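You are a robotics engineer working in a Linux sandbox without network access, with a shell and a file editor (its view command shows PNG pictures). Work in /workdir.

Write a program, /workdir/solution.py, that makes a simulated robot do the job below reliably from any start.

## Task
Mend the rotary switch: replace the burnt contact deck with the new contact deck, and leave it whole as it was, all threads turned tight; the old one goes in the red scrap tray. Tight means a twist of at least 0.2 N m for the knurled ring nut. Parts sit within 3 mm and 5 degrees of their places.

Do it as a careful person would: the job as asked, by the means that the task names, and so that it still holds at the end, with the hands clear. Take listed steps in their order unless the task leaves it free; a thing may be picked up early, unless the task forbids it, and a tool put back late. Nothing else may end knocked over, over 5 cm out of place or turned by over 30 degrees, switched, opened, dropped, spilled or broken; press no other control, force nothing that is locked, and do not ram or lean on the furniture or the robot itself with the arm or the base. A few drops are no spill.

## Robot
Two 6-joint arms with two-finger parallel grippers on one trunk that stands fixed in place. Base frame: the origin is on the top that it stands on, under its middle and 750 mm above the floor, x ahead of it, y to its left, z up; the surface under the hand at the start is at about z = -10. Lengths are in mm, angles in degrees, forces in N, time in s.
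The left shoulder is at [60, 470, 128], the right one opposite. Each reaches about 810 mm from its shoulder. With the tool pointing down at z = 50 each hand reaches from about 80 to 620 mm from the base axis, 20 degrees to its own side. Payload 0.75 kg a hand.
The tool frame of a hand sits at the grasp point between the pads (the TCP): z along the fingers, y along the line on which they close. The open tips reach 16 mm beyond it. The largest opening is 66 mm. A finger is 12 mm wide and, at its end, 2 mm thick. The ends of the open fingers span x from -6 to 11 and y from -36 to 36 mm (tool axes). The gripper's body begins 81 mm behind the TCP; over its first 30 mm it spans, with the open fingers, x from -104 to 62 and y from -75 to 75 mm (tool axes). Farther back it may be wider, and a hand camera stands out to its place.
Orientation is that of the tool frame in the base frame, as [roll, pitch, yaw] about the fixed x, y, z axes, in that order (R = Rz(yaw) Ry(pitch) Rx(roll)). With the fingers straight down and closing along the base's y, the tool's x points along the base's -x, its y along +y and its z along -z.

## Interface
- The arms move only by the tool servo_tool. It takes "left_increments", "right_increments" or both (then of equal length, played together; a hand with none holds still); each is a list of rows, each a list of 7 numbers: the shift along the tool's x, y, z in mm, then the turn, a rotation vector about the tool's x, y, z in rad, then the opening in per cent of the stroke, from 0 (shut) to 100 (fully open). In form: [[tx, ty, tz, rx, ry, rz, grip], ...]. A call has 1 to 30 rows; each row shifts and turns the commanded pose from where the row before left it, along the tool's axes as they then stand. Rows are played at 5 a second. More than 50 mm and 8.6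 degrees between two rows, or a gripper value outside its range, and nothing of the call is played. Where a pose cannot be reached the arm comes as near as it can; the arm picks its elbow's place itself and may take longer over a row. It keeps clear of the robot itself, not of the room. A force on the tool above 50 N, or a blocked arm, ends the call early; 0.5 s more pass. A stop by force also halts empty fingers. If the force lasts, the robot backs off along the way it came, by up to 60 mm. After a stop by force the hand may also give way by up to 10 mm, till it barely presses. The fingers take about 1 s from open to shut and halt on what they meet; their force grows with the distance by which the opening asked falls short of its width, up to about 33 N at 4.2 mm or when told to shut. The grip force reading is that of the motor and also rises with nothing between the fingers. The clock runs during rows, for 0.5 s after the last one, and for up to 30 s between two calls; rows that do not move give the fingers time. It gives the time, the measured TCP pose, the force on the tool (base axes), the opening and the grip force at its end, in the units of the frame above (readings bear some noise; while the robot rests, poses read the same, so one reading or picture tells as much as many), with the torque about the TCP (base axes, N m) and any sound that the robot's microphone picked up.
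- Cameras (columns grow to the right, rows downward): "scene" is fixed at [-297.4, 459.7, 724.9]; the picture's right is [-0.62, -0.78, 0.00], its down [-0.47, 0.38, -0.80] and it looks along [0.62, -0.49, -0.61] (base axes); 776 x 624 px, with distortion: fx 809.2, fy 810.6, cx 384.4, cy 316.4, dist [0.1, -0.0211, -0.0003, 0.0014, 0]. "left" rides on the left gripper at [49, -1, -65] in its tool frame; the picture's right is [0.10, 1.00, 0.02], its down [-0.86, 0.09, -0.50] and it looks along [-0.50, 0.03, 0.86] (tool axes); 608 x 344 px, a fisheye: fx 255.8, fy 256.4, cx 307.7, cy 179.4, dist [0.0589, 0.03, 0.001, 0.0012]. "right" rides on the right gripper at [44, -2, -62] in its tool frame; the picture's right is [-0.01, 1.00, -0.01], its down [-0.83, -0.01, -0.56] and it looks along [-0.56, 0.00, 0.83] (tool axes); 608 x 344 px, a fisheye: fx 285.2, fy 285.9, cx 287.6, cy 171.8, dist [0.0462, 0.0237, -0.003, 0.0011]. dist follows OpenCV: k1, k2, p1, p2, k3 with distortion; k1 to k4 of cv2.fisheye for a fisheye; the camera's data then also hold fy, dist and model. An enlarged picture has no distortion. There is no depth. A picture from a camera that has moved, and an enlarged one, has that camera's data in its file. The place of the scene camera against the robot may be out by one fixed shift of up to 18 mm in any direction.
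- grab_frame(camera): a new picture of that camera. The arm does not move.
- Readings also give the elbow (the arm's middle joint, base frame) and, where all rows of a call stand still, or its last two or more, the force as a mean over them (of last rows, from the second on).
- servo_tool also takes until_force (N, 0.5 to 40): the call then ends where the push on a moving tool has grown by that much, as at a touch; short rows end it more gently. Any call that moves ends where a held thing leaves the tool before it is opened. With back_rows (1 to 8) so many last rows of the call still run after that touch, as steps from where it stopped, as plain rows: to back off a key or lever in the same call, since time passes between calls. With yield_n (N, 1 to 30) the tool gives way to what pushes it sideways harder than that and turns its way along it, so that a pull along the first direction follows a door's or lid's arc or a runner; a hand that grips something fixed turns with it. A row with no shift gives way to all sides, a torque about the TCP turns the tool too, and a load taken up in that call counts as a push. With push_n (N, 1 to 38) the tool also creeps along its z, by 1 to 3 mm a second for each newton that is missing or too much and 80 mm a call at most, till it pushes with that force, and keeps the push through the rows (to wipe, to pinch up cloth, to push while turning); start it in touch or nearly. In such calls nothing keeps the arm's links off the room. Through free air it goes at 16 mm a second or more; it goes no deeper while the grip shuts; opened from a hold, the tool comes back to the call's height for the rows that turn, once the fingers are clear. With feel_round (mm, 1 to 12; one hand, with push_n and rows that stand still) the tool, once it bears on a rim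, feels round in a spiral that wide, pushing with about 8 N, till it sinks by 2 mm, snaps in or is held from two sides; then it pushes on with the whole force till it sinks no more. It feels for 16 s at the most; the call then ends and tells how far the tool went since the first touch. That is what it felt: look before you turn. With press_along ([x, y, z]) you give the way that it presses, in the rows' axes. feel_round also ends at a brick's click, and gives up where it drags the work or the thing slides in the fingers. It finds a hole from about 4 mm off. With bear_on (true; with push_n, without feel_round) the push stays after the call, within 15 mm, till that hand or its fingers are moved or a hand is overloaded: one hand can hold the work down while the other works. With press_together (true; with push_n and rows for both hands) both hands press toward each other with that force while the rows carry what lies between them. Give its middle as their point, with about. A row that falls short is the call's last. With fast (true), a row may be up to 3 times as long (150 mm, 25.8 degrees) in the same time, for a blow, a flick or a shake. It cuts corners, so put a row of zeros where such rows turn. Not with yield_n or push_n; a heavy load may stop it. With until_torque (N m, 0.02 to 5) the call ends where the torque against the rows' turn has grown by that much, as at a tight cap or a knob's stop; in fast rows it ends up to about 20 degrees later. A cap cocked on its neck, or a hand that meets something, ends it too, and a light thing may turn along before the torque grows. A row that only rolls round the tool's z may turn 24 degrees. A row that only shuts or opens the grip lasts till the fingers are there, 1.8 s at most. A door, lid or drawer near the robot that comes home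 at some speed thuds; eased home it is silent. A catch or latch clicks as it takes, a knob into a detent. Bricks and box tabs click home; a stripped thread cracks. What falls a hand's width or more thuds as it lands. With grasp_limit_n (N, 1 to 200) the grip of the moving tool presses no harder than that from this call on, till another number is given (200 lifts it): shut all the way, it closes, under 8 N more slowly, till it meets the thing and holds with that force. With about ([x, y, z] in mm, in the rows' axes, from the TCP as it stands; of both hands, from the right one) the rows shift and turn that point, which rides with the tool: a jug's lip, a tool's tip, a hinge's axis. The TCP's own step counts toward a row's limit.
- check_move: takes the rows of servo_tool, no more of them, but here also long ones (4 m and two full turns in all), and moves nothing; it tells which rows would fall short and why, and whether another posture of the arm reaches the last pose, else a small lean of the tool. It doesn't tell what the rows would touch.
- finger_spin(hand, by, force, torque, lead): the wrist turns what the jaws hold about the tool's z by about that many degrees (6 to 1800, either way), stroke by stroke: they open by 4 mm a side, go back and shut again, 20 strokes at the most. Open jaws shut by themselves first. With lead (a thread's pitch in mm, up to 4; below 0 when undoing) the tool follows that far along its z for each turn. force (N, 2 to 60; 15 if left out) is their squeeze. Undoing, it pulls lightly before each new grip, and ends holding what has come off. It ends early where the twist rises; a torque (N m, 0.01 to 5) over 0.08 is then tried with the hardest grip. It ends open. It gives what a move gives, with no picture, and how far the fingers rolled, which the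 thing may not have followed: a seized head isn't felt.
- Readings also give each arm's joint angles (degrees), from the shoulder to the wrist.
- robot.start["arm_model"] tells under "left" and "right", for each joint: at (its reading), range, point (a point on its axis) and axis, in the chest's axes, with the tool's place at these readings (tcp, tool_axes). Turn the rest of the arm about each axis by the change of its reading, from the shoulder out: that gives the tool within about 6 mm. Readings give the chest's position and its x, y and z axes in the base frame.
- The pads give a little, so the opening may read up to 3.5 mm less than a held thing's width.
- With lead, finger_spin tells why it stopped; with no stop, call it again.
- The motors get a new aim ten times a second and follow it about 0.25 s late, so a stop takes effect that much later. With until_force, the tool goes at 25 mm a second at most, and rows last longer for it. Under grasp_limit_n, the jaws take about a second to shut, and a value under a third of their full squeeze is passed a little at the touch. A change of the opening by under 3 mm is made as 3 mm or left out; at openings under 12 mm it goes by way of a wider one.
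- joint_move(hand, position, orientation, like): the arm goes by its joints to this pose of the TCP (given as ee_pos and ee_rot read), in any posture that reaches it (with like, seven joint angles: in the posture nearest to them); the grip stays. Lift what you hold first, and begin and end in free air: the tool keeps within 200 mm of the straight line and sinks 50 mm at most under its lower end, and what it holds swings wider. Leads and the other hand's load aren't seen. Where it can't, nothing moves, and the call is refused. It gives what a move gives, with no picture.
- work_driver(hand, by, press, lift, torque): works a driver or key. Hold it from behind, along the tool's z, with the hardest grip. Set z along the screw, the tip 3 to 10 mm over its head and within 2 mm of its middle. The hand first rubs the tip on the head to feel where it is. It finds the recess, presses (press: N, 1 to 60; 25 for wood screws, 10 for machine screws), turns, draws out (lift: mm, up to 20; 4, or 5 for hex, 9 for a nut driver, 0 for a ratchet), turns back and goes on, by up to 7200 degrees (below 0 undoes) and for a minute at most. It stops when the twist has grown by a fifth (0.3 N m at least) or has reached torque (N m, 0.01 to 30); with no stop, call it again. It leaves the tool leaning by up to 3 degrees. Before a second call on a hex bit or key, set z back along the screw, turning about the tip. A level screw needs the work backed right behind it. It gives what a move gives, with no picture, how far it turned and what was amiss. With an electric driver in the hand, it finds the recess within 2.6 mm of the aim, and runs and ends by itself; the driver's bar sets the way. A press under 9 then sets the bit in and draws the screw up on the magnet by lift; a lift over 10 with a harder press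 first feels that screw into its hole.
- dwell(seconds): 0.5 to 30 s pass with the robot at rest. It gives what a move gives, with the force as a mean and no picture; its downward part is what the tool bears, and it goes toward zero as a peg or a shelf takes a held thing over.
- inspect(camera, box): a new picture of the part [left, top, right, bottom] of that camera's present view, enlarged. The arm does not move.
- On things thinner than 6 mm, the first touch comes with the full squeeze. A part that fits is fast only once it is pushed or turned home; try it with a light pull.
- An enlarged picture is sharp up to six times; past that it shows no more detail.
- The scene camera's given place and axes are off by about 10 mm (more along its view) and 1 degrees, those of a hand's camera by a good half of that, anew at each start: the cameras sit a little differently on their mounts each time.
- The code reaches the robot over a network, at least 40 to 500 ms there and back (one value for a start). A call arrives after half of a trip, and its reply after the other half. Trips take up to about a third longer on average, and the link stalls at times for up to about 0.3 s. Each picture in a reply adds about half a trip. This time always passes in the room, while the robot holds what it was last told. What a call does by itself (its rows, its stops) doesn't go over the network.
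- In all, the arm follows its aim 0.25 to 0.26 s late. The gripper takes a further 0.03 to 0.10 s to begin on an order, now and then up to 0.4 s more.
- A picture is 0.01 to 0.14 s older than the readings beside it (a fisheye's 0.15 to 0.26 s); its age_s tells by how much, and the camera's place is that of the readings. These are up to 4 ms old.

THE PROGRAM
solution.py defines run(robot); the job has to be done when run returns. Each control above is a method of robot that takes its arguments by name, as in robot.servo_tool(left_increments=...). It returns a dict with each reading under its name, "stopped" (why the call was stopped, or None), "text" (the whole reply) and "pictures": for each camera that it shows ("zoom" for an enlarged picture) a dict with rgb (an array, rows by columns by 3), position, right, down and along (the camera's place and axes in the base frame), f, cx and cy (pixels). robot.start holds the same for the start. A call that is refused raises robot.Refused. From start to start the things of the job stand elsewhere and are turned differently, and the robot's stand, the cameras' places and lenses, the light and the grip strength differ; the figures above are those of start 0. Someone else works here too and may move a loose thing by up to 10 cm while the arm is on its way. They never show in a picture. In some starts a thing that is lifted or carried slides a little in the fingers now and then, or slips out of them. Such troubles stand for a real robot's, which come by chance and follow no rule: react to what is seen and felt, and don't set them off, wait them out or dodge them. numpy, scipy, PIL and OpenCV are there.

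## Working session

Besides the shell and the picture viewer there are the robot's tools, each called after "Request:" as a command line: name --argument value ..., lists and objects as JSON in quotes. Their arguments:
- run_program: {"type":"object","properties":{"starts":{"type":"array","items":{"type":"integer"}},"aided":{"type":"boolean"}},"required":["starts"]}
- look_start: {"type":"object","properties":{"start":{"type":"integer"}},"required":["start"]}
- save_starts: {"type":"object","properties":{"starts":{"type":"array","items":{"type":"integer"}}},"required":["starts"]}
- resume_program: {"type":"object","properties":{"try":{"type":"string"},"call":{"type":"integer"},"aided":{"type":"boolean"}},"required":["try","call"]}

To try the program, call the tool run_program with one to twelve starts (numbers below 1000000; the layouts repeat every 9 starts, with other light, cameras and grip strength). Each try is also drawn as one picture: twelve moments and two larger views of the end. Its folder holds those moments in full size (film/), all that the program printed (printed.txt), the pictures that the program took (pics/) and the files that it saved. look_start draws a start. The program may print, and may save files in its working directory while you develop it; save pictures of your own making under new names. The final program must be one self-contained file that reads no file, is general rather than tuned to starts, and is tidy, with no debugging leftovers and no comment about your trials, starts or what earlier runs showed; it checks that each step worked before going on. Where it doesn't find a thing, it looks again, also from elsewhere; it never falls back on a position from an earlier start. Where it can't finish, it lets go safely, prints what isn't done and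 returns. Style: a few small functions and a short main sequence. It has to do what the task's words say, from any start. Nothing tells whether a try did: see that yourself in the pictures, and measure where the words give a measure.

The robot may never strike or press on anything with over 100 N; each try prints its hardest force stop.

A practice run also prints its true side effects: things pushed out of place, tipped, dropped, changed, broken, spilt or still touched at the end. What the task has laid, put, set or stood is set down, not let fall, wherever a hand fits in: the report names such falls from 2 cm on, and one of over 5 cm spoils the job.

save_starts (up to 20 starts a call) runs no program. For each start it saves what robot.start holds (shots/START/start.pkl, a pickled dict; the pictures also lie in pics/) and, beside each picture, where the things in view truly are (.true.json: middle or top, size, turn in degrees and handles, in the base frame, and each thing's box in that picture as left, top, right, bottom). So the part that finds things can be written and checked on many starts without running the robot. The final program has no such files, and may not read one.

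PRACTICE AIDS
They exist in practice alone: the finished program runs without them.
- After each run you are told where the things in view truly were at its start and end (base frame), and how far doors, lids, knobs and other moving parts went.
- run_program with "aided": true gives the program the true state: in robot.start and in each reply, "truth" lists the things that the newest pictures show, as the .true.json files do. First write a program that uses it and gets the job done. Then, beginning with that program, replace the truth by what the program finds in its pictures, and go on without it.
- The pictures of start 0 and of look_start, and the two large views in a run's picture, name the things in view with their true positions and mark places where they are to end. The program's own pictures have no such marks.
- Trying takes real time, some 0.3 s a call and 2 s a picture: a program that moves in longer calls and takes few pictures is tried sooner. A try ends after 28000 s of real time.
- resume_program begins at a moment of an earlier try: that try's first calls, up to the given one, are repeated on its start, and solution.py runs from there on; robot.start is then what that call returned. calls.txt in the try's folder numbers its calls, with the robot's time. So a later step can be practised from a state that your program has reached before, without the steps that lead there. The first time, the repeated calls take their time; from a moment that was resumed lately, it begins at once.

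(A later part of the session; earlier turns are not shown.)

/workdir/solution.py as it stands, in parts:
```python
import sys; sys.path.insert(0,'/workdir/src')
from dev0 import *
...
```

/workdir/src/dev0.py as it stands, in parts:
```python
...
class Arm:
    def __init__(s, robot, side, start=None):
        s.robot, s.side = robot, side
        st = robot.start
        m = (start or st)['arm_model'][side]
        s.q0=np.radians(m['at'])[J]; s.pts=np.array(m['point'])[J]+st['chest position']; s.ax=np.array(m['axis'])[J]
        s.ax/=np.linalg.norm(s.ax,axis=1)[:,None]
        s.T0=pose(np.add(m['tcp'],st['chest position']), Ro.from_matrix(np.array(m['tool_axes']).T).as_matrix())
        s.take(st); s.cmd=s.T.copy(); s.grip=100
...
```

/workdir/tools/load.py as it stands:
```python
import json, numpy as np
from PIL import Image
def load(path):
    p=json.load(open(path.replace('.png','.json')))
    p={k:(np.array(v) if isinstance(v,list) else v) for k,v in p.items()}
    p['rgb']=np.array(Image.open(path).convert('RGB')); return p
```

```bash
cd /workdir; cat > src/a_geometry.py <<'EOF'
import cv2
import numpy as np
from scipy.spatial.transform import Rotation

norm = np.linalg.norm


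class Trouble(Exception):
    """A step could not be done."""


# ---------------------------------------------------------------- poses

def pose(position=(0, 0, 0), turn=(0, 0, 0)):
    """4x4 pose from a position and a rotation matrix or a rotation vector in degrees."""
    T = np.eye(4)
    T[:3, 3] = position
    T[:3, :3] = turn if np.ndim(turn) == 2 else cv2.Rodrigues(np.radians(turn))[0]
    return T


def shift(x=0.0, y=0.0, z=0.0):
    return pose((x, y, z))


def spin(degrees):
    return pose(turn=(0, 0, degrees))


def inv(T):
    return pose(-T[:3, :3].T @ T[:3, 3], T[:3, :3].T)


def twist(T):
    """Pose as [x, y, z, rx, ry, rz] in mm and degrees."""
    return np.r_[T[:3, 3], Rotation.from_matrix(T[:3, :3]).as_rotvec(degrees=True)]


def untwist(v):
    return pose(v[:3], v[3:])


def apply(T, points):
    return np.asarray(points, float) @ T[:3, :3].T + T[:3, 3]


def yaw_of(T):
    return np.degrees(np.arctan2(T[1, 0], T[0, 0]))


def tilt_of(T):
    return np.degrees(np.arccos(np.clip(T[2, 2], -1, 1)))


def wrap(degrees, period=360):
    return (degrees + period / 2) % period - period / 2
EOF
cat > src/b_vision.py <<'EOF'
from a_geometry import *


# ---------------------------------------------------------------- pictures and shape fitting

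class Picture:
    """A picture with its camera's lens and its place as the robot reads it."""

    def __init__(self, data):
        self.rgb = np.ascontiguousarray(data["rgb"], np.uint8)
        self.focal = np.array([data["f"], data.get("fy", data["f"])], float)
        self.centre = np.array([data["cx"], data["cy"]], float)
        self.lens, self.dist = data.get("model"), data.get("dist")
        axes = np.array([data["right"], data["down"], data["along"]]).T
        self.place = pose(data["position"], Rotation.from_matrix(axes).as_matrix())
        self.size = np.array(self.rgb.shape[1::-1])
        self.soft = cv2.GaussianBlur(self.rgb.astype(np.float32), (0, 0), 0.8)
        self.backdrop = np.median(self.rgb[:self.size[1] // 2:4, ::4].reshape(-1, 3), axis=0)

    def bend(self, r):
        k = self.dist
        if self.lens == "fisheye":
            t = np.arctan(r)
            return t * (1 + k[0] * t ** 2 + k[1] * t ** 4 + k[2] * t ** 6 + k[3] * t ** 8)
        return r if k is None else r * (1 + k[0] * np.minimum(r, 1.2) ** 2 + k[1] * np.minimum(r, 1.2) ** 4)

    def project(self, points):
        """Pixels of points given in the camera's frame."""
        flat = points[..., :2] / np.maximum(points[..., 2:], 2.0)
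        r = norm(flat, axis=-1, keepdims=True) + 1e-9
        return flat * self.bend(r) / r * self.focal + self.centre

    def ray(self, pixels):
        """Unit directions, in the camera's frame, through pixels."""
        flat = (np.asarray(pixels, float) - self.centre) / self.focal
        r = norm(flat, axis=-1, keepdims=True) + 1e-9
        grid = np.tan(np.linspace(0, 1.45, 2000))
        rays = np.concatenate([flat * np.interp(r, self.bend(grid), grid) / r, np.ones_like(r)], axis=-1)
        return rays / norm(rays, axis=-1, keepdims=True)

    def sample(self, pixels):
        x, y = np.moveaxis(pixels.astype(np.float32), -1, 0)
        return cv2.remap(self.soft, x.copy(), y.copy(), cv2.INTER_LINEAR, borderMode=cv2.BORDER_REPLICATE)


class Shape:
    """Convex solids (lower ring, upper ring, colour), listed from the bottom up."""

    def __init__(self, solids):
        corners, edges, self.faces, colours = [], [], [], []
        for lower, upper, colour in solids:
            n, first, top = len(upper), len(corners), len(self.faces)
            flat = np.allclose(lower, upper)
            corners += [*upper, *lower]
            self.faces.append(np.arange(first, first + n))
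            if not flat:
                self.faces.append(np.arange(first + n, first + 2 * n)[::-1])
            for i in range(n):
                a, b, side = first + i, first + (i + 1) % n, top + 2 + i
                edges.append((a, b, top, top if flat else side, 0))
                if not flat:
                    self.faces.append(np.array([a, a + n, b + n, b]))
                    edges += [(a + n, b + n, top + 1, side, 0), (a, a + n, side, top + 2 + (i - 1) % n, n > 12)]
            colours += [colour] * (len(self.faces) - top)
        self.corners, self.edges = np.array(corners, float), np.array(edges)
        spread = self.corners[[[f[0], f[len(f) // 3], f[2 * len(f) // 3]] for f in self.faces]]
        normals = np.cross(spread[:, 1] - spread[:, 0], spread[:, 2] - spread[:, 0])
        self.normals, self.anchors = normals / (norm(normals, axis=1, keepdims=True) + 1e-12), spread[:, 0]
        self.colours = np.array(colours, float) * (0.68 + 0.32 * np.abs(self.normals[:, 2:]))
        self.middle = (self.corners.min(axis=0) + self.corners.max(axis=0)) / 2

    def facing(self, T):
        eye = np.linalg.inv(T)[:3, 3]
        return ((eye - self.anchors) * self.normals).sum(axis=1) > 0


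def draw(picture, scene, zoom=1.0):
    """Paint (shape, pose) pairs in order: a face number per pixel, each face's colour, each shape's first number."""
    numbers = np.zeros(np.round(picture.size[::-1] * zoom).astype(int), np.int32)
    palette, firsts = [picture.backdrop[None]], [1]
    for shape, T in scene:
        pixels = (picture.project(apply(T, shape.corners)) + 0.5) * zoom - 0.5
        pixels = np.round(np.clip(pixels, -2e4, 2e4) * 16).astype(np.int32)
        for face in np.flatnonzero(shape.facing(T)):
            cv2.fillConvexPoly(numbers, pixels[shape.faces[face]], int(firsts[-1] + face), shift=4)
        palette.append(shape.colours)
        firsts.append(firsts[-1] + len(shape.faces))
    return numbers, np.concatenate(palette).astype(np.float32), firsts


def visible_edges(picture, shape, T, below=(), above=(), spacing=4.0):
    """Points on the edges that should show: their edge, place along it, pixel, normal and colour step."""
    numbers, palette, firsts = draw(picture, [*below, (shape, T), *above])
    first, end = firsts[len(below):len(below) + 2]
    front = shape.facing(T)
    sides = front[shape.edges[:, 2]].astype(int) + front[shape.edges[:, 3]]
    edges = shape.edges[(sides == 1) | ((sides == 2) & (shape.edges[:, 4] == 0))]
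    corners = picture.project(apply(T, shape.corners))
    run = corners[edges[:, 1]] - corners[edges[:, 0]]
    marks = np.floor(np.cumsum(np.minimum(norm(run, axis=1), 600) / spacing)).astype(int)
    counts = np.diff(marks, prepend=0)
    owner = np.repeat(np.arange(len(edges)), counts)
    along = ((np.arange(len(owner)) - (marks - counts)[owner] + 0.5) / counts[owner])[:, None]
    edges, run = edges[owner], run[owner]
    pixels = picture.project(apply(T, edge_points(shape, edges, along)))
    normals = run[:, ::-1] * (1, -1) / (norm(run, axis=1, keepdims=True) + 1e-9)

    def look_up(image, where):
        x, y = np.clip(np.round(where), 0, picture.size - 1).astype(int).T
        return image[y, x]

    ahead, behind = look_up(numbers, pixels + 2 * normals), look_up(numbers, pixels - 2 * normals)
    step = palette[ahead] - palette[behind]
    own = ((edges[:, 2:4] + first == ahead[:, None]) | (edges[:, 2:4] + first == behind[:, None])).any(axis=1)
    covered = look_up(cv2.dilate((numbers >= end).astype(np.uint8), np.ones((11, 11))), pixels) > 0
    inside = ((pixels > 4) & (pixels < picture.size - 5)).all(axis=1)
    keep = own & inside & ~covered & (norm(step, axis=1) > 22)
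    return edges[keep], along[keep], pixels[keep], normals[keep], step[keep]


def edge_points(shape, edges, along):
    return shape.corners[edges[:, 0]] * (1 - along) + shape.corners[edges[:, 1]] * along


def seek_steps(picture, pixels, normals, steps, reach):
    """How far along each normal the expected colour step lies, and how clearly (0 to 1) it shows."""
    offsets = np.arange(-reach - 2, reach + 3.0)
    line = pixels[:, None] + offsets[:, None] * normals[:, None]
    tangent = (normals[:, ::-1] * (1, -1))[:, None]
    profile = sum(picture.sample(line + k * tangent) for k in (-1.3, 0, 1.3)) / 3
    slope = profile[:, 2:] - profile[:, :-2]
    size = norm(steps, axis=1)
    match = (slope * steps[:, None]).sum(axis=2) / size[:, None]
    match *= np.abs(match) / (norm(slope, axis=2) + 1e-6)
    left, mid, right = match[:, :-2], match[:, 1:-1], match[:, 2:]
    clear = np.clip(mid / (0.2 * size[:, None] + 6), 0, 1.5) * ((mid >= left) & (mid > right) & (mid > 5))
    best = np.argmax(clear * np.exp(-0.7 * (offsets[2:-2] / reach) ** 2), axis=1)
    left, mid, right, clear = (a[np.arange(len(best)), best] for a in (left, mid, right, clear))
    fine = np.clip(0.5 * (left - right) / np.minimum(left - 2 * mid + right, -1e-6), -0.5, 0.5)
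    return offsets[2:-2][best] + fine, np.minimum(clear, 1)


def fit(picture, shape, T, doubt=(20, 20, 20, 10, 10, 10), below=(), above=(), reaches=(12, 7, 4, 3)):
    """Refine the pose T of a shape (camera frame, doubt in mm and degrees); also gives the share of edges found."""
    start, total, share = T, np.zeros(6), 0.0
    stiffness = np.diag(1 / np.square(doubt))
    for reach in reaches:
        edges, along, pixels, normals, steps = visible_edges(picture, shape, T, below, above)
        if len(edges) < 20:
            return T, 0.0
        offset, clear = seek_steps(picture, pixels, normals, steps, reach)
        points = edge_points(shape, edges, along)

        def misfit(v):
            return ((picture.project(apply(start @ untwist(v), points)) - pixels) * normals).sum(axis=1) - offset

        slopes = np.array([misfit(total + 0.01 * axis) - misfit(total) for axis in np.eye(6)]).T / 0.01
        for width in np.geomspace(reach, max(reach / 5, 0.6), 6):
            error = misfit(total)
            weighted = slopes.T * (0.3 * clear / (1 + (error / width) ** 2) ** 2 / max(width, 1) ** 2)
            total -= np.linalg.solve(weighted @ slopes + stiffness, weighted @ error + stiffness @ total)
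        T = start @ untwist(total)
        share = np.mean((np.abs(misfit(total)) < 1.3) & (clear > 0.3))
    return T, share


def slide(picture, shape, T, reach, above=()):
    """Slide the drawn shape over the picture, up to reach mm, to where it matches best; gives the pose and the match."""
    middle = apply(T, shape.middle)
    span = np.ptp(picture.project(apply(T, shape.corners)), axis=0).max()
    zoom = 1 / np.clip(np.round(span / 60), 1, 6)
    numbers, palette, firsts = draw(picture, [(shape, T), *above], zoom)
    mask = cv2.dilate(((numbers > 0) & (numbers < firsts[1])).astype(np.uint8), np.ones((7, 7))) & (numbers < firsts[1])
    x, y, w, h = cv2.boundingRect(mask)
    if mask.sum() < 60:
        return T, -1.0
    pad = int(reach / norm(middle) * picture.focal[0] * zoom * 1.2) + 1
    small = cv2.resize(picture.soft, numbers.shape[::-1], interpolation=cv2.INTER_AREA)
    small = cv2.copyMakeBorder(small, pad, pad, pad, pad, cv2.BORDER_CONSTANT, value=picture.backdrop.tolist())
    area = small[y:y + h + 2 * pad, x:x + w + 2 * pad] - picture.backdrop.astype(np.float32)
    mask = mask[y:y + h, x:x + w].astype(np.float32)
    pattern = cv2.GaussianBlur(palette[numbers[y:y + h, x:x + w]], (0, 0), 0.8)
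    pattern = (pattern - pattern[mask > 0].mean(axis=0)) * mask[..., None]

    def sums(image, kernel):
        return cv2.matchTemplate(np.ascontiguousarray(image), kernel, cv2.TM_CCORR)

    spread = sums((area ** 2).sum(axis=2), mask) - sum(sums(area[..., c], mask) ** 2 for c in range(3)) / mask.sum()
    match = sums(area, pattern) / np.sqrt(np.maximum(spread, 0) + 100 * mask.sum()) / norm(pattern)
    _, best, _, where = cv2.minMaxLoc(match)
    target = picture.ray(picture.project(middle) + (np.array(where) - pad) / zoom) * norm(middle)
    return pose(target - middle) @ T, best
EOF
cat > src/models0.py <<'EOF'
from b_vision import *
GREY, BLACK, BEIGE, YELLOW, LABEL = (150, 152, 160), (25, 25, 27), (200, 195, 160), (225, 190, 30), (235, 220, 100)
RED, WHITE, COPPER, SLATE, STEEL, SOOT = (190, 45, 45), (225, 225, 225), (215, 135, 85), (85, 80, 70), (170, 170, 175), (70, 55, 42)
def rect(x0,x1,y0,y1): return np.array([(x0,y0),(x1,y0),(x1,y1),(x0,y1)],float)
def square(h): return rect(-h,h,-h,h)
def disc(r,x=0,y=0,n=32):
    a=np.arange(n)*2*np.pi/n; r=r*(1+(np.pi/n)**2/3)
    return np.c_[x+r*np.cos(a),y+r*np.sin(a)]
def prism(o,z0,z1,c,top=None): return np.c_[o,np.full(len(o),z0)],np.c_[o if top is None else top,np.full(len(o),z1)],c
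def paint(o,z,c): return prism(o,z,z,c)
def mirrored(h): h=np.array(h,float); return np.r_[h,h[::-1]*(-1,1)]
def lifted(sol,z): return [(a+(0,0,z),b+(0,0,z),c) for a,b,c in sol]
P=dict(bx=60.0,by=46,bz=6.8,lx=32.7,ly0=-43.5,ly1=-26.9,fx=37,fy=22.8,fz=10.2,blk=22.8,d=22.3,z1=18.9,z3=48.2,dh=15.0,ph=8.0,hx=16,hy=-16.5,phr=2.4,
  k0=-21.7,k1=22.9,kz=84,kz0=10.5,kz1=24.9,kw=6.2,kb=3.8,ky0=-19,ky1=12,kt=2,s0=-3.3,s1=21.7,sw=1.1,hub=10,nz=73,nh=10,nr=13.8,bev=0.8,
  dd=22.3,wx=20.5,wy0=-12.5,wy1=15.5,rr=9.3,dhr=6.3,dpr=2.6,dhx=16,dhy=-16.5,b0=10.5,b1=13.7,by0=-9,by1=11,c0=10,c1=20.5,cy0=-10,cy1=-4.5,cy2=7,cy3=12.5)
def base_s(p):
    g=type('',(),p)
    return [prism(rect(-g.bx,g.bx,-g.by,g.by),0,g.bz,GREY),paint(rect(-g.lx,g.lx,g.ly0,g.ly1),g.bz,LABEL),prism(rect(-g.fx,g.fx,-g.fy,g.fy),g.bz,g.fz,BLACK),
        prism(square(g.blk),g.fz,g.z1,BLACK),prism(square(g.d),g.z1,g.z3,BEIGE)]
def burnt_s(p):
    g=type('',(),p); return [prism(square(g.d),0,g.dh,SOOT)]
def plate_s(p):
    g=type('',(),p); return [prism(square(27),0,g.ph,YELLOW)]+[paint(disc(g.phr,x,g.hy,16),g.ph,(130,100,20)) for x in(-g.hx,g.hx)]
def nut_s(p):
    g=type('',(),p); return [prism(disc(g.nr),0,g.nh,STEEL)]
def knob_s(p):
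    g=type('',(),p)
    return [prism(disc(g.hub),0,g.kz0,RED),prism(mirrored([(g.kb,g.k0),(g.kw,g.ky0),(g.kw,g.ky1),(g.kt,g.k1)]),g.kz0,g.kz1,RED),paint(rect(-g.sw,g.sw,g.s0,g.s1),g.kz1,WHITE)]
def whole(p):
    return Shape(base_s(p)+lifted(burnt_s(p),p['z3'])+lifted(plate_s(p),p['z3']+p['dh'])+lifted(nut_s(p),p['nz'])+lifted(knob_s(p),p['kz']))
def deck_s(p):
    g=type('',(),p); h=g.dh
    s=[prism(square(g.dd),0,h,BEIGE),paint(mirrored([(g.wx-1.5,g.wy0),(g.wx,g.wy0+1.5),(g.wx,g.wy1-1.5),(g.wx-1.5,g.wy1)]),h,SLATE),paint(disc(g.rr),h,WHITE),paint(disc(g.dhr),h,SLATE)]
    for k in (-1,1):
        s+=[paint(disc(g.dpr,k*g.dhx,g.dhy,16),h,SLATE),paint(rect(*sorted((k*g.c0,k*g.c1)),g.cy0,g.cy1),h,COPPER),paint(rect(*sorted((k*g.c0,k*g.c1)),g.cy2,g.cy3),h,COPPER),paint(rect(*sorted((k*g.b0,k*g.b1)),g.by0,g.by1),h,WHITE)]
    return s
EOF
cat > tools/ba.py <<'EOF'
import sys; sys.path[:0]=['/workdir/src','/workdir/tools']
from b_vision import *
from load import load
from scipy.optimize import least_squares
np.set_printoptions(precision=2,suppress=True,linewidth=200)
def overlay(pic,items,k=1):
    im=cv2.resize(pic.rgb,None,fx=k,fy=k,interpolation=cv2.INTER_CUBIC)
    for i,(sh,T) in enumerate(items):
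        e,al,px,n,st=visible_edges(pic,sh,T,items[:i],items[i+1:])
        if not len(e): continue
        o,c=seek_steps(pic,px,n,st,3)
        for p,oo,cc in zip(px,o,c):
            cv2.circle(im,tuple(np.round(((p+.5)*k-.5)*16).astype(int).tolist()),14,(0,255,0) if abs(oo)<1.3 and cc>.3 else (255,0,255),-1,shift=4)
    return im
def sheet(ims,cols,path,w=None):
    if w: ims=[cv2.resize(i,(w,int(i.shape[0]*w/i.shape[1])),interpolation=cv2.INTER_AREA) for i in ims]
    H=max(i.shape[0] for i in ims); W=max(i.shape[1] for i in ims)
    out=np.zeros((H*((len(ims)+cols-1)//cols),W*cols,3),np.uint8)
    for k,i in enumerate(ims): out[k//cols*H:k//cols*H+i.shape[0],k%cols*W:k%cols*W+i.shape[1]]=i
    cv2.imwrite(path,out[...,::-1])
def bundle(views,P,free,reaches=(6,4,3,3),sig=1.0):
    """views: dicts pic,T,make(P)->Shape, above, below"""
    P0=dict(P)
    for reach in reaches:
        makes={v['make'] for v in views}
        base={m:m(P) for m in makes}
        dV={m:np.array([(m({**P,n:P[n]+.01}).corners-base[m].corners)/.01 for n in free]) for m in makes}
        A=[];b=[];W=[]
        for i,v in enumerate(views):
            sh=base[v['make']]; pic=v['pic']; T=v['T']
            e,al,px,n,st=visible_edges(pic,sh,T,v.get('below',()),v.get('above',()),2.5)
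            o,c=seek_steps(pic,px,n,st,reach); X=edge_points(sh,e,al)
            Jm=np.zeros((len(e),len(free)+6*len(views)),np.float32)
            f=lambda T,X:((pic.project(apply(T,X))-px)*n).sum(1)
            for k in range(len(free)):
                d=dV[v['make']][k]; Jm[:,k]=f(T,X+.01*(d[e[:,0]]*(1-al)+d[e[:,1]]*al))/.01
            for k in range(6): Jm[:,len(free)+6*i+k]=f(T@untwist(np.eye(6)[k]*.01),X)/.01
            A.append(Jm);b.append(o);W.append(c)
        A=np.concatenate(A).astype(float);b=np.concatenate(b);W=np.concatenate(W); x=np.zeros(A.shape[1])
        pr=np.r_[np.full(len(free),1/sig**2),np.full(6*len(views),1e-3)]; x0=np.r_[[P0[n]-P[n] for n in free],np.zeros(6*len(views))]
        for width in np.geomspace(reach,max(.7,reach/4),6):
            w=W/(1+((A@x-b)/width)**2)**2
            H=(A.T*w)@A+np.diag(pr); x=np.linalg.solve(H,(A.T*w)@b+pr*x0)
        for k,n in enumerate(free): P[n]+=x[k]
        for i,v in enumerate(views): v['T']=v['T']@untwist(x[len(free)+6*i:][:6])
        r=(A@x-b)[W>.3]; print('reach',reach,'n',len(b),'inl',np.mean(np.abs(r)<1.3).round(2),'med',np.median(np.abs(r)).round(3))
    print({n:round(float(P[n]),2) for n in free})
    return P
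EOF
cat > /tmp/ba1.py <<'EOF'
import sys; sys.path[:0]=['/workdir/src','/workdir/tools']
from ba import *; from models0 import *; import glob,time,pickle
fs=sorted(glob.glob('data/survey1/*zoom.png'))
S=pose([296,90,-6],[0,0,-84]); views=[]; sh=whole(P)
for f in fs[5:18]:
    pic=Picture(load(f)); t=time.time(); T,m=slide(pic,sh,inv(pic.place)@S,30); t1=time.time(); T,q=fit(pic,sh,T,reaches=(24,16,10,6,3))
    print(f,round(m,2),round(q,2),round(t1-t,2),round(time.time()-t1,2)); views.append(dict(pic=pic,T=T,make=whole))
P=bundle(views,P,'bx by bz lx ly0 ly1 fx fy fz blk d z1 z3 dh ph hx hy phr k0 k1 kz0 kz1 kw kb ky0 ky1 kt s0 s1 sw hub nz nh nr kz'.split())
ims=[overlay(v['pic'],[(whole(P),v['T'])]) for v in views]
pickle.dump([(v['pic'].place,v['T']) for v in views],open('/tmp/v1.pkl','wb'))
D=pose([185,-53,-6],[0,0,-48]); dv=[]; mk=lambda p:Shape(deck_s(p)); sh=mk(P)
for f in fs[18:]:
    pic=Picture(load(f)); T,m=slide(pic,sh,inv(pic.place)@D,30); T,q=fit(pic,sh,T,reaches=(24,16,10,6,3))
    print(f,round(m,2),round(q,2)); dv.append(dict(pic=pic,T=T,make=mk))
P['dd']=P['d']
bundle(dv,P,'dh wx wy0 wy1 rr dhr dpr dhx dhy b0 b1 by0 by1 c0 c1 cy0 cy1 cy2 cy3'.split(),reaches=(12,8,6,4,3))
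sheet([ims[0],ims[1],ims[7]]+[overlay(v['pic'],[(mk(P),v['T'])]) for v in dv[:3]],3,'/tmp/a.png')
EOF
python3 /tmp/ba1.py
```

```text
data/survey1/020_zoom.png 0.7 0.65 0.01 0.04
data/survey1/024_zoom.png 0.75 0.85 0.01 0.03
data/survey1/027_zoom.png 0.59 0.36 0.01 0.04
data/survey1/031_zoom.png 0.66 0.58 0.01 0.05
data/survey1/034_zoom.png 0.77 0.61 0.01 0.04
data/survey1/038_zoom.png 0.77 0.65 0.01 0.04
data/survey1/041_zoom.png 0.75 0.56 0.01 0.04
data/survey1/045_zoom.png 0.71 0.57 0.01 0.04
data/survey1/049_zoom.png 0.77 0.85 0.01 0.03
data/survey1/052_zoom.png 0.68 0.69 0.01 0.04
data/survey1/056_zoom.png 0.8 0.56 0.01 0.04
data/survey1/060_zoom.png 0.65 0.67 0.01 0.04
data/survey1/063_zoom.png 0.72 0.58 0.01 0.04
reach 6 n 23433 inl 0.79 med 0.398
reach 4 n 23293 inl 0.82 med 0.322
reach 3 n 23364 inl 0.84 med 0.274
reach 3 n 23382 inl 0.84 med 0.269
{'bx': 60.65, 'by': 46.61, 'bz': 5.93, 'lx': 32.86, 'ly0': -43.94, 'ly1': -26.47, 'fx': 36.86, 'fy': 22.56, 'fz': 12.48, 'blk': 22.29, 'd': 22.26, 'z1': 18.95, 'z3': 48.51, 'dh': 14.99, 'ph': 7.89, 'hx': 15.88, 'hy': -16.0, 'phr': 2.42, 'k0': -21.23, 'k1': 22.92, 'kz0': 11.18, 'kz1': 25.03, 'kw': 6.13, 'kb': 3.66, 'ky0': -18.65, 'ky1': 13.42, 'kt': 1.66, 's0': -2.94, 's1': 21.8, 'sw': 1.1, 'hub': 10.17, 'nz': 72.14, 'nh': 10.13, 'nr': 13.62, 'kz': 83.91}
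data/survey1/068_zoom.png 0.66 0.58
data/survey1/072_zoom.png 0.56 0.58
data/survey1/076_zoom.png 0.62 0.53
data/survey1/079_zoom.png 0.72 0.59
reach 12 n 6331 inl 0.88 med 0.529
reach 8 n 6341 inl 0.87 med 0.458
reach 6 n 6317 inl 0.86 med 0.351
reach 4 n 6314 inl 0.83 med 0.235
reach 3 n 6320 inl 0.83 med 0.19
{'dh': 15.05, 'wx': 20.61, 'wy0': -11.67, 'wy1': 15.2, 'rr': 9.46, 'dhr': 6.23, 'dpr': 2.46, 'dhx': 15.82, 'dhy': -15.8, 'b0': 10.22, 'b1': 13.51, 'by0': -8.63, 'by1': 11.22, 'c0': 9.84, 'c1': 20.64, 'cy0': -9.46, 'cy1': -4.44, 'cy2': 7.13, 'cy3': 12.15}
```

View /tmp/a.png

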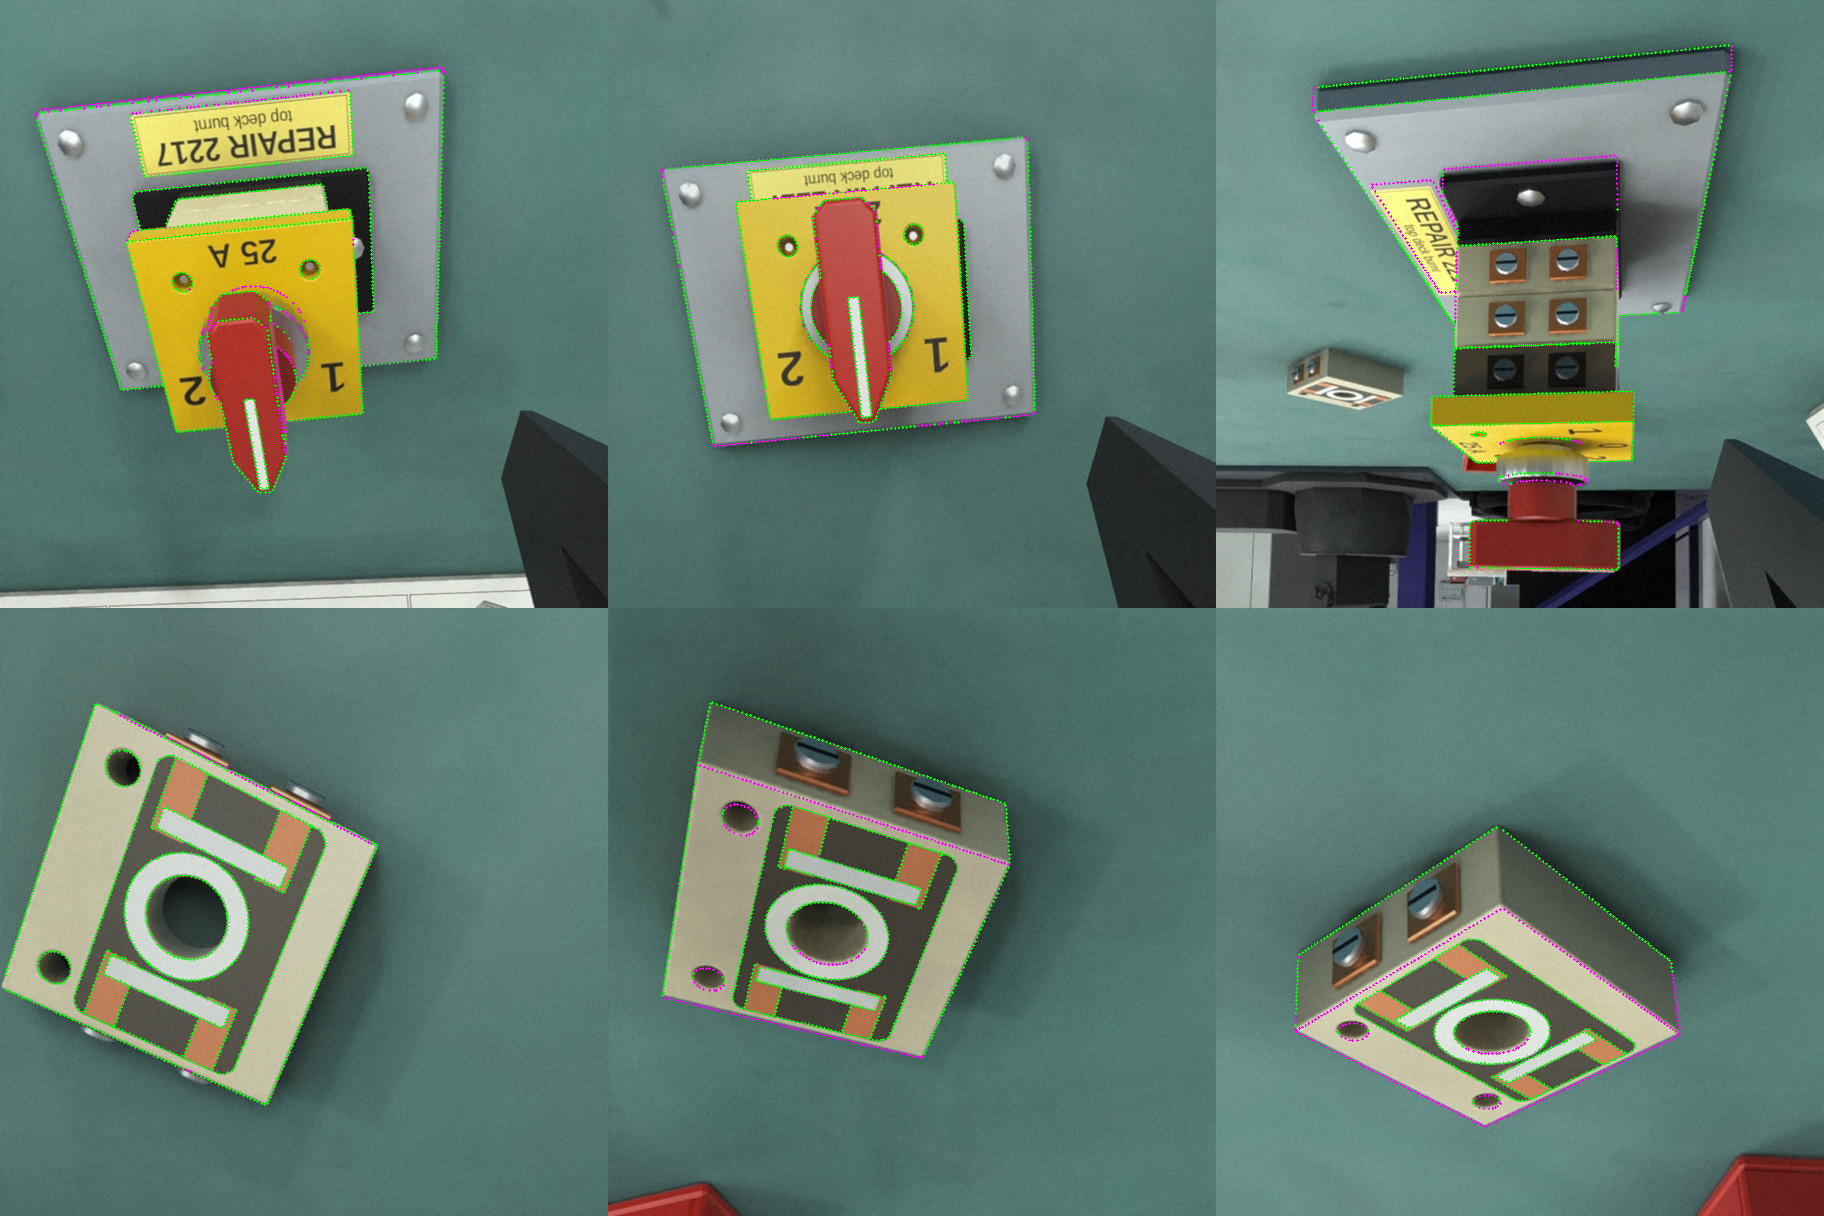

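```bash
cd /workdir; cat >> src/models0.py <<'EOF'
P.update({'bx': 60.65, 'by': 46.61, 'bz': 5.93, 'lx': 32.86, 'ly0': -43.94, 'ly1': -26.47, 'fx': 36.86, 'fy': 22.56, 'fz': 10, 'blk': 22.29, 'd': 22.26, 'z1': 18.95, 'z3': 48.51, 'dh': 14.99, 'ph': 7.89, 'hx': 15.88, 'hy': -16.0, 'phr': 2.42, 'k0': -21.23, 'k1': 22.92, 'kz0': 11.18, 'kz1': 25.03, 'kw': 6.13, 'kb': 3.66, 'ky0': -18.65, 'ky1': 13.42, 'kt': 1.66, 's0': -2.94, 's1': 21.8, 'sw': 1.1, 'hub': 10.17, 'nz': 72.14, 'nh': 10.13, 'nr': 13.62, 'kz': 83.91})
P.update({'wx': 20.61, 'wy0': -11.67, 'wy1': 15.2, 'rr': 9.46, 'dhr': 6.23, 'dpr': 2.46, 'dhx': 15.82, 'dhy': -15.8, 'b0': 10.22, 'b1': 13.51, 'by0': -8.63, 'by1': 11.22, 'c0': 9.84, 'c1': 20.64, 'cy0': -9.46, 'cy1': -4.44, 'cy2': 7.13, 'cy3': 12.15})
P.update(lz=.5,dz=.5,sz=.1,bc=.8,dd=22.26)
def base_s(p):
    g=type('',(),p)
    return [prism(rect(-g.bx,g.bx,-g.by,g.by),0,g.bz,GREY),paint(rect(-g.lx,g.lx,g.ly0,g.ly1),g.bz+g.lz,LABEL),prism(rect(-g.fx,g.fx,-g.fy,g.fy),g.bz+g.bc,g.fz,BLACK),
        prism(square(g.blk),g.fz,g.z1,BLACK),prism(square(g.d),g.z1,g.z3,BEIGE)]
def knob_s(p):
    g=type('',(),p)
    return [prism(disc(g.hub),0,g.kz0,RED),prism(mirrored([(g.kb,g.k0),(g.kw,g.ky0),(g.kw,g.ky1),(g.kt,g.k1)]),g.kz0,g.kz1,RED),paint(rect(-g.sw,g.sw,g.s0,g.s1),g.kz1+g.sz,WHITE)]
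def deck_s(p):
    g=type('',(),p); h=g.dh+g.dz
    s=[prism(square(g.dd),0,g.dh,BEIGE),paint(mirrored([(g.wx-1.5,g.wy0),(g.wx,g.wy0+1.5),(g.wx,g.wy1-1.5),(g.wx-1.5,g.wy1)]),h,SLATE),paint(disc(g.rr),h,WHITE),paint(disc(g.dhr),h,SLATE)]
    for k in (-1,1):
        s+=[paint(disc(g.dpr,k*g.dhx,g.dhy,16),g.dh,SLATE),paint(rect(*sorted((k*g.c0,k*g.c1)),g.cy0,g.cy1),h,COPPER),paint(rect(*sorted((k*g.c0,k*g.c1)),g.cy2,g.cy3),h,COPPER),paint(rect(*sorted((k*g.b0,k*g.b1)),g.by0,g.by1),h,WHITE)]
    return s
F=dict(xa0=-6,xb0=6,t0=2,i0=0,xa1=-10,xb1=20,t1=22,i1=1,xo1=18,xo0=6)
def fingers(p,w):
    g=type('',(),p); s=[]
    for k in (1,-1):
        tip=np.array([(g.xa0,g.i0),(g.xb0,g.i0),(g.xo0,g.t0),(g.xa0,g.t0)])+(0,w/2)
        root=np.array([(g.xa1,g.i1),(g.xb1,g.i1),(g.xo1,g.t1),(g.xa1,g.t1)])+(0,w/2)
        s.append(prism((root*(1,k))[::k],-25,16,(30,30,32),(tip*(1,k))[::k]))
    return Shape(s)
EOF
sed -i "s/'bx by bz lx/'lz sz bc bx by bz lx/; s/'dh wx/'dz dh wx/; s/,P,'lz\(.*\)split())/,P,'lz\1split(),reaches=(6,4,4,3,3,3))/; /print(f,/d" /tmp/ba1.py; python3 /tmp/ba1.py
cat > /tmp/ba2.py <<'EOF'
import sys; sys.path[:0]=['/workdir/src','/workdir/tools']
from ba import *; from models0 import *; import glob,time,pickle
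fs=sorted(glob.glob('data/survey1/*zoom.png'))
s=pickle.load(open('shots/1/start.pkl','rb'))
X=inv(pose(s['left_ee_pos'],Rotation.from_euler('xyz',s['left_ee_rot'],degrees=True).as_matrix()))@Picture(s['pictures']['left']).place
views=[]
for f,w in zip(fs[:3],(66.1,40,20)):
    pic=Picture(load(f)); views.append(dict(pic=pic,T=inv(X),make=lambda p,w=w:fingers(p,w)))
sheet([overlay(v['pic'],[(v['make'](F),v['T'])]) for v in views],3,'/tmp/a.png')
# triangulate clicked corners of picture 0
pic=views[0]['pic']
for a,b in (((101,254),(405,277)),((111,293),(395,313)),((95,254),(412,277))):
    ra,rb=pic.ray([a,b])@X[:3,:3].T
    t=np.linalg.lstsq(np.c_[rb,-ra],[0,66.1,0],rcond=None)[0]; print(X[:3,3]+t[0]*rb,X[:3,3]+t[1]*ra)
EOF
python3 /tmp/ba2.py
```

```text
[14.79 26.71  7.97] [ 14.71 -39.39   7.92]
[ 5.24 26.78  7.73] [  5.07 -39.32   7.61]
[16.43 27.13  5.12] [ 16.17 -38.97   4.98]Traceback (most recent call last):
  File "/tmp/ba1.py", line 7, in <module>
    P=bundle(views,P,'lz sz bc bx by bz lx ly0 ly1 fx fy fz blk d z1 z3 dh ph hx hy phr k0 k1 kz0 kz1 kw kb ky0 ky1 kt s0 s1 sw hub nz nh nr kz'.split(),reaches=(6,4,4,3,3,3))
  File "/workdir/tools/ba.py", line 39, in bundle
    A=np.concatenate(A).astype(float);b=np.concatenate(b);W=np.concatenate(W); x=np.zeros(A.shape[1])
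      ~~~~~~~~~~~~~~^^^
ValueError: need at least one array to concatenate
```

View /tmp/a.png

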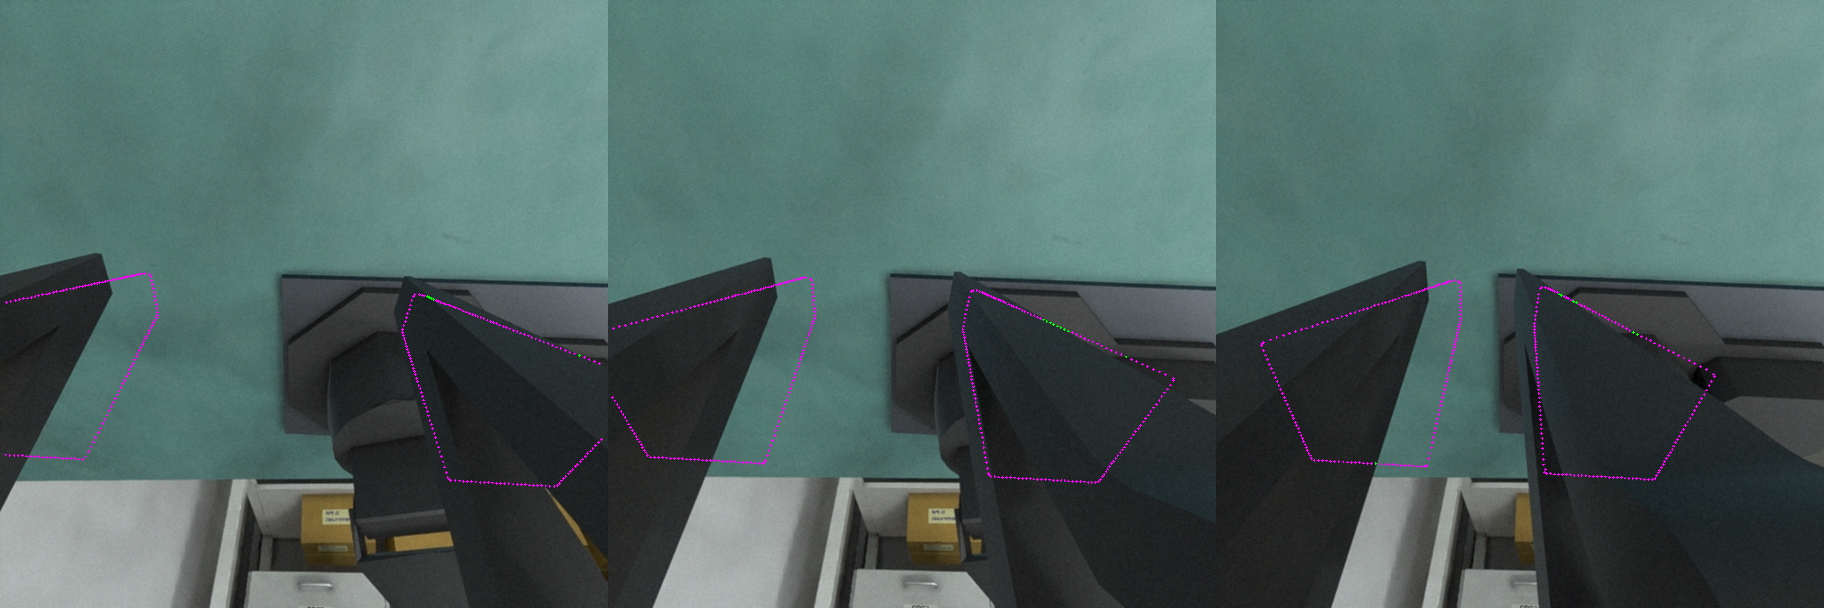

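```bash
cd /workdir; cat > /tmp/ba1.py <<'EOF'
import sys; sys.path[:0]=['/workdir/src','/workdir/tools']
from ba import *; from models0 import *; import glob,time,pickle
fs=sorted(glob.glob('data/survey1/*zoom.png'))
S=pose([296,90,-6],[0,0,-84]); views=[]; sh=whole(P)
for f in fs[5:18]:
    pic=Picture(load(f)); T,m=slide(pic,sh,inv(pic.place)@S,30); T,q=fit(pic,sh,T,reaches=(24,16,10,6,3))
    views.append(dict(pic=pic,T=T,make=whole))
P=bundle(views,P,'lz sz bc bx by bz lx ly0 ly1 fx fy fz blk d z1 z3 dh ph hx hy phr k0 k1 kz0 kz1 kw kb ky0 ky1 kt s0 s1 sw hub nz nh nr kz'.split(),reaches=(6,4,4,3,3,3))
for v in views:
    C=S@inv(v['T']); print(C[:3,3]-v['pic'].place[:3,3], twist(C@inv(v['pic'].place))[3:])
D=pose([185,-53,-6],[0,0,-48]); dv=[]; mk=lambda p:Shape(deck_s(p)); sh=mk(P)
for f in fs[18:]:
    pic=Picture(load(f)); T,m=slide(pic,sh,inv(pic.place)@D,30); T,q=fit(pic,sh,T,reaches=(24,16,10,6,3))
    dv.append(dict(pic=pic,T=T,make=mk))
P['dd']=P['d']
bundle(dv,P,'dz dh wx wy0 wy1 rr dhr dpr dhx dhy b0 b1 by0 by1 c0 c1 cy0 cy1 cy2 cy3'.split(),reaches=(8,6,4,3,3))
EOF
python3 /tmp/ba1.py
cat > /tmp/ba2.py <<'EOF'
import sys; sys.path[:0]=['/workdir/src','/workdir/tools']
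from ba import *; from models0 import *; import glob,time,pickle
fs=sorted(glob.glob('data/survey1/*zoom.png'))
def mount(s,a): return inv(pose(s[a+'_ee_pos'],Rotation.from_euler('xyz',s[a+'_ee_rot'],degrees=True).as_matrix()))@Picture(s['pictures'][a]).place
X=mount(pickle.load(open('shots/1/start.pkl','rb')),'left')
pics=[Picture(load(f)) for f in fs[:4]]; ws=(66.1,40,20,0)
F.update(xa0=-4.8,xb0=4.8,xo0=4.8)
names='xb0 t0 i0 xa1 xb1 t1 i1 xo1 xo0'.split()
x=np.r_[[F[n] for n in names],-10,6.3,8,0,0,0]; x0=x.copy()
def unpack(x):
    f={**F,**dict(zip(names,x))}; f['xa0']=-f['xb0']
    return f, inv(pose(X[:3,3]+x[-6:-3],(pose(turn=x[-3:])@X)[:3,:3]))
for reach in (16,10,6,4,3,3):
    f,T=unpack(x); obs=[]
    for pic,w in zip(pics,ws):
        sh=fingers(f,w); e,al,px,n,st=visible_edges(pic,sh,T,spacing=1.5); k=edge_points(sh,e,al)[:,2]>-20
        e,al,px,n,st=e[k],al[k],px[k],n[k],st[k]
        o,c=seek_steps(pic,px,n,st,reach); obs.append((e,al,px,n,o,c))
    def res(x):
        f,T=unpack(x)
        return np.concatenate([(((pic.project(apply(T,edge_points(fingers(f,w),e,al)))-px)*n).sum(1)-o)*c for pic,w,(e,al,px,n,o,c) in zip(pics,ws,obs)]+[(x-x0)*np.r_[[.05]*(len(x)-3),1,1,1]])
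    r=least_squares(res,x,loss='cauchy',f_scale=reach/4); x=r.x; print(np.median(np.abs(r.fun)))
f,T=unpack(x); print({k:round(float(v),2) for k,v in f.items()},x[-6:])
sheet([overlay(pic,[(fingers(f,w),T)]) for pic,w in zip(pics[:3],ws)],3,'/tmp/a.png')
E=[]
for i in range(18):
    s=pickle.load(open(f'shots/{i}/start.pkl','rb'))
    for a in ('left','right'):
        pic=Picture(s['pictures'][a]); X=mount(s,a); sh=fingers(f,66.1)
        T,q=max((fit(pic,sh,inv(X)@shift(dx,dy,dz),(10,10,10,.01,.01,.01),reaches=(20,12,7,4,3)) for dx in(-6,6) for dy in (-6,6) for dz in (-6,6)),key=lambda r:r[1])
        E.append(inv(T)[:3,3]-X[:3,3]); print(i,a,round(q,2),E[-1],inv(T)[:3,3])
print(np.mean(E,0),np.std(E,0))
EOF
python3 /tmp/ba2.py
```

```text
reach 6 n 23218 inl 0.88 med 0.233
reach 4 n 23314 inl 0.89 med 0.201
reach 4 n 23354 inl 0.89 med 0.194
reach 3 n 23359 inl 0.9 med 0.181
reach 3 n 23414 inl 0.9 med 0.181
reach 3 n 23378 inl 0.9 med 0.18
{'lz': 1.71, 'sz': 0.69, 'bc': 2.3, 'bx': 60.67, 'by': 46.69, 'bz': 5.91, 'lx': 32.72, 'ly0': -43.95, 'ly1': -26.84, 'fx': 37.31, 'fy': 23.36, 'fz': 9.82, 'blk': 22.3, 'd': 22.28, 'z1': 19.04, 'z3': 48.63, 'dh': 14.97, 'ph': 7.89, 'hx': 15.89, 'hy': -16.01, 'phr': 2.41, 'k0': -21.3, 'k1': 22.97, 'kz0': 12.51, 'kz1': 25.96, 'kw': 6.22, 'kb': 3.6, 'ky0': -18.64, 'ky1': 13.29, 'kt': 1.67, 's0': -2.97, 's1': 21.68, 'sw': 1.11, 'hub': 10.14, 'nz': 72.29, 'nh': 10.1, 'nr': 13.63, 'kz': 82.82}
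[  9.55   9.49 -10.29] [ 3.37 -1.81 -3.58]
[  5.89   7.85 -12.08] [ 2.67 -1.13 -3.61]
[15.09  9.27 -3.68] [ 3.67 -2.39 -3.2 ]
[18.32  1.4  -3.97] [ 3.95 -3.02 -3.6 ]
[14.21  2.77 -7.67] [ 3.26 -1.97 -3.7 ]
[12.36 -5.39 -6.16] [ 2.95 -2.08 -3.68]
[10.34 -7.72 -5.22] [ 2.96 -2.16 -4.37]
[  6.56 -10.68  -1.1 ] [ 2.2  -2.19 -4.51]
[10.04 -5.21 -6.59] [ 2.94 -1.47 -3.  ]
[ 6.51 -9.56 -6.73] [ 2.62 -1.62 -3.74]
[14.05 -0.   -7.32] [ 3.13 -1.99 -3.78]
[  4.32  11.27 -11.47] [ 3.28 -1.61 -3.56]
[ -2.79   9.28 -11.99] [ 3.05 -1.27 -3.45]
reach 8 n 6305 inl 0.97 med 0.143
reach 6 n 6259 inl 0.97 med 0.13
reach 4 n 6252 inl 0.97 med 0.123
reach 3 n 6265 inl 0.97 med 0.116
reach 3 n 6268 inl 0.97 med 0.116
{'dz': 0.59, 'dh': 14.37, 'wx': 20.53, 'wy0': -11.6, 'wy1': 15.2, 'rr': 9.43, 'dhr': 6.22, 'dpr': 2.45, 'dhx': 15.82, 'dhy': -15.88, 'b0': 10.18, 'b1': 13.46, 'by0': -8.57, 'by1': 11.24, 'c0': 9.81, 'c1': 20.55, 'cy0': -9.39, 'cy1': -4.39, 'cy2': 7.15, 'cy3': 12.16}
0.7179367749351493
0.9356305524574091
0.34333448349535034
0.06180658283790512
0.04046973453407787
0.034111244405160335
{'xa0': -5.2, 'xb0': 5.2, 't0': -3.51, 'i0': -0.2, 'xa1': -32.52, 'xb1': 7.74, 't1': 12.45, 'i1': 6.05, 'xo1': 6.31, 'xo0': 5.99} [-28.37   4.22  -1.7   -2.15  13.61   0.89]
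0 left 0.23 [ 8.58  4.73 -9.09] [ 56.95   3.45 -74.89]
0 right 0.17 [-6.94 -5.11  3.95] [ 38.31  -6.56 -58.95]
1 left 0.34 [-8.61 11.42  5.4 ] [ 43.83  11.98 -57.43]
1 right 0.24 [-8.37  3.15  8.81] [ 44.11  11.63 -60.12]
2 left 0.29 [-7.88  4.86  6.75] [ 37.17  -2.82 -59.93]
2 right 0.3 [-2.46 -4.12 11.28] [ 49.12  -6.4  -56.04]
3 left 0.2 [ 3.38  6.92 11.58] [ 59.06   6.65 -56.04]
3 right 0.29 [ 3.61 -5.43  1.79] [ 52.06  -2.47 -60.42]
4 left 0.27 [ 5.19 -4.9  -6.62] [ 58.29 -13.69 -75.25]
4 right 0.28 [-2.67 -4.05 11.92] [ 48.01   4.07 -54.32]
5 left 0.14 [  4.8   -4.01 -12.03] [ 54.36  -0.63 -77.16]
5 right 0.26 [-5.88  0.37 -7.81] [ 45.6   -1.03 -74.35]
6 left 0.3 [-10.85   4.8    9.75] [ 39.02   5.06 -57.4 ]
6 right 0.28 [-8.18  3.22  7.04] [ 41.39   0.5  -57.93]
7 left 0.24 [ -2.91  -5.79 -16.89] [ 46.39  -3.46 -85.23]
7 right 0.27 [-8.37 -1.33  5.73] [ 48.51   1.77 -63.01]
8 left 0.28 [-8.29  4.09  7.5 ] [ 37.88   5.15 -58.77]
8 right 0.27 [-7.69  2.54  8.65] [ 39.55   8.89 -53.89]
9 left 0.23 [-3.4   3.76 -7.63] [ 48.08   3.75 -74.38]
9 right 0.19 [-12.03  -4.47  12.14] [ 40.35  -6.16 -53.39]
10 left 0.29 [ 1.98 -2.56 12.04] [ 49.36  -5.66 -53.99]
10 right 0.22 [  3.96  -5.17 -11.81] [ 50.41  -2.63 -74.54]
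11 left 0.23 [-11.09   1.59  11.4 ] [ 40.49  -4.99 -53.37]
11 right 0.2 [ 2.9   1.14 11.03] [ 55.65   4.31 -52.82]
12 left 0.24 [ 8.06 -7.59 -7.89] [ 58.41  -7.69 -72.04]
12 right 0.2 [ 6.54 -2.29 -7.45] [ 54.88   5.17 -70.47]
13 left 0.32 [-5.57 -2.34  2.92] [ 49.82  -5.12 -65.53]
13 right 0.24 [-10.84  -5.72   8.41] [ 44.74  -6.84 -60.09]
14 left 0.26 [12.57 -5.42 -5.31] [ 61.33  -5.6  -72.08]
14 right 0.24 [ 2.76 -5.03 14.54] [ 51.21   4.32 -48.44]
15 left 0.19 [ 4.16 -8.61 -1.74] [ 48.92 -10.58 -68.16]
15 right 0.25 [ 5.7  -5.17 -5.51] [ 61.07  -3.75 -72.64]
16 left 0.29 [-1.63  2.73 14.8 ] [ 51.54   2.34 -50.55]
16 right 0.28 [-9.86  2.59 11.9 ] [ 42.38  11.12 -53.22]
17 left 0.2 [-6.98 -1.08  5.29] [ 42.18  -5.61 -60.51]
17 right 0.24 [-8.77  0.2   6.31] [ 44.12   6.4  -61.2 ]
[-2.36 -0.89  3.09] [6.76 4.62 8.82]
```

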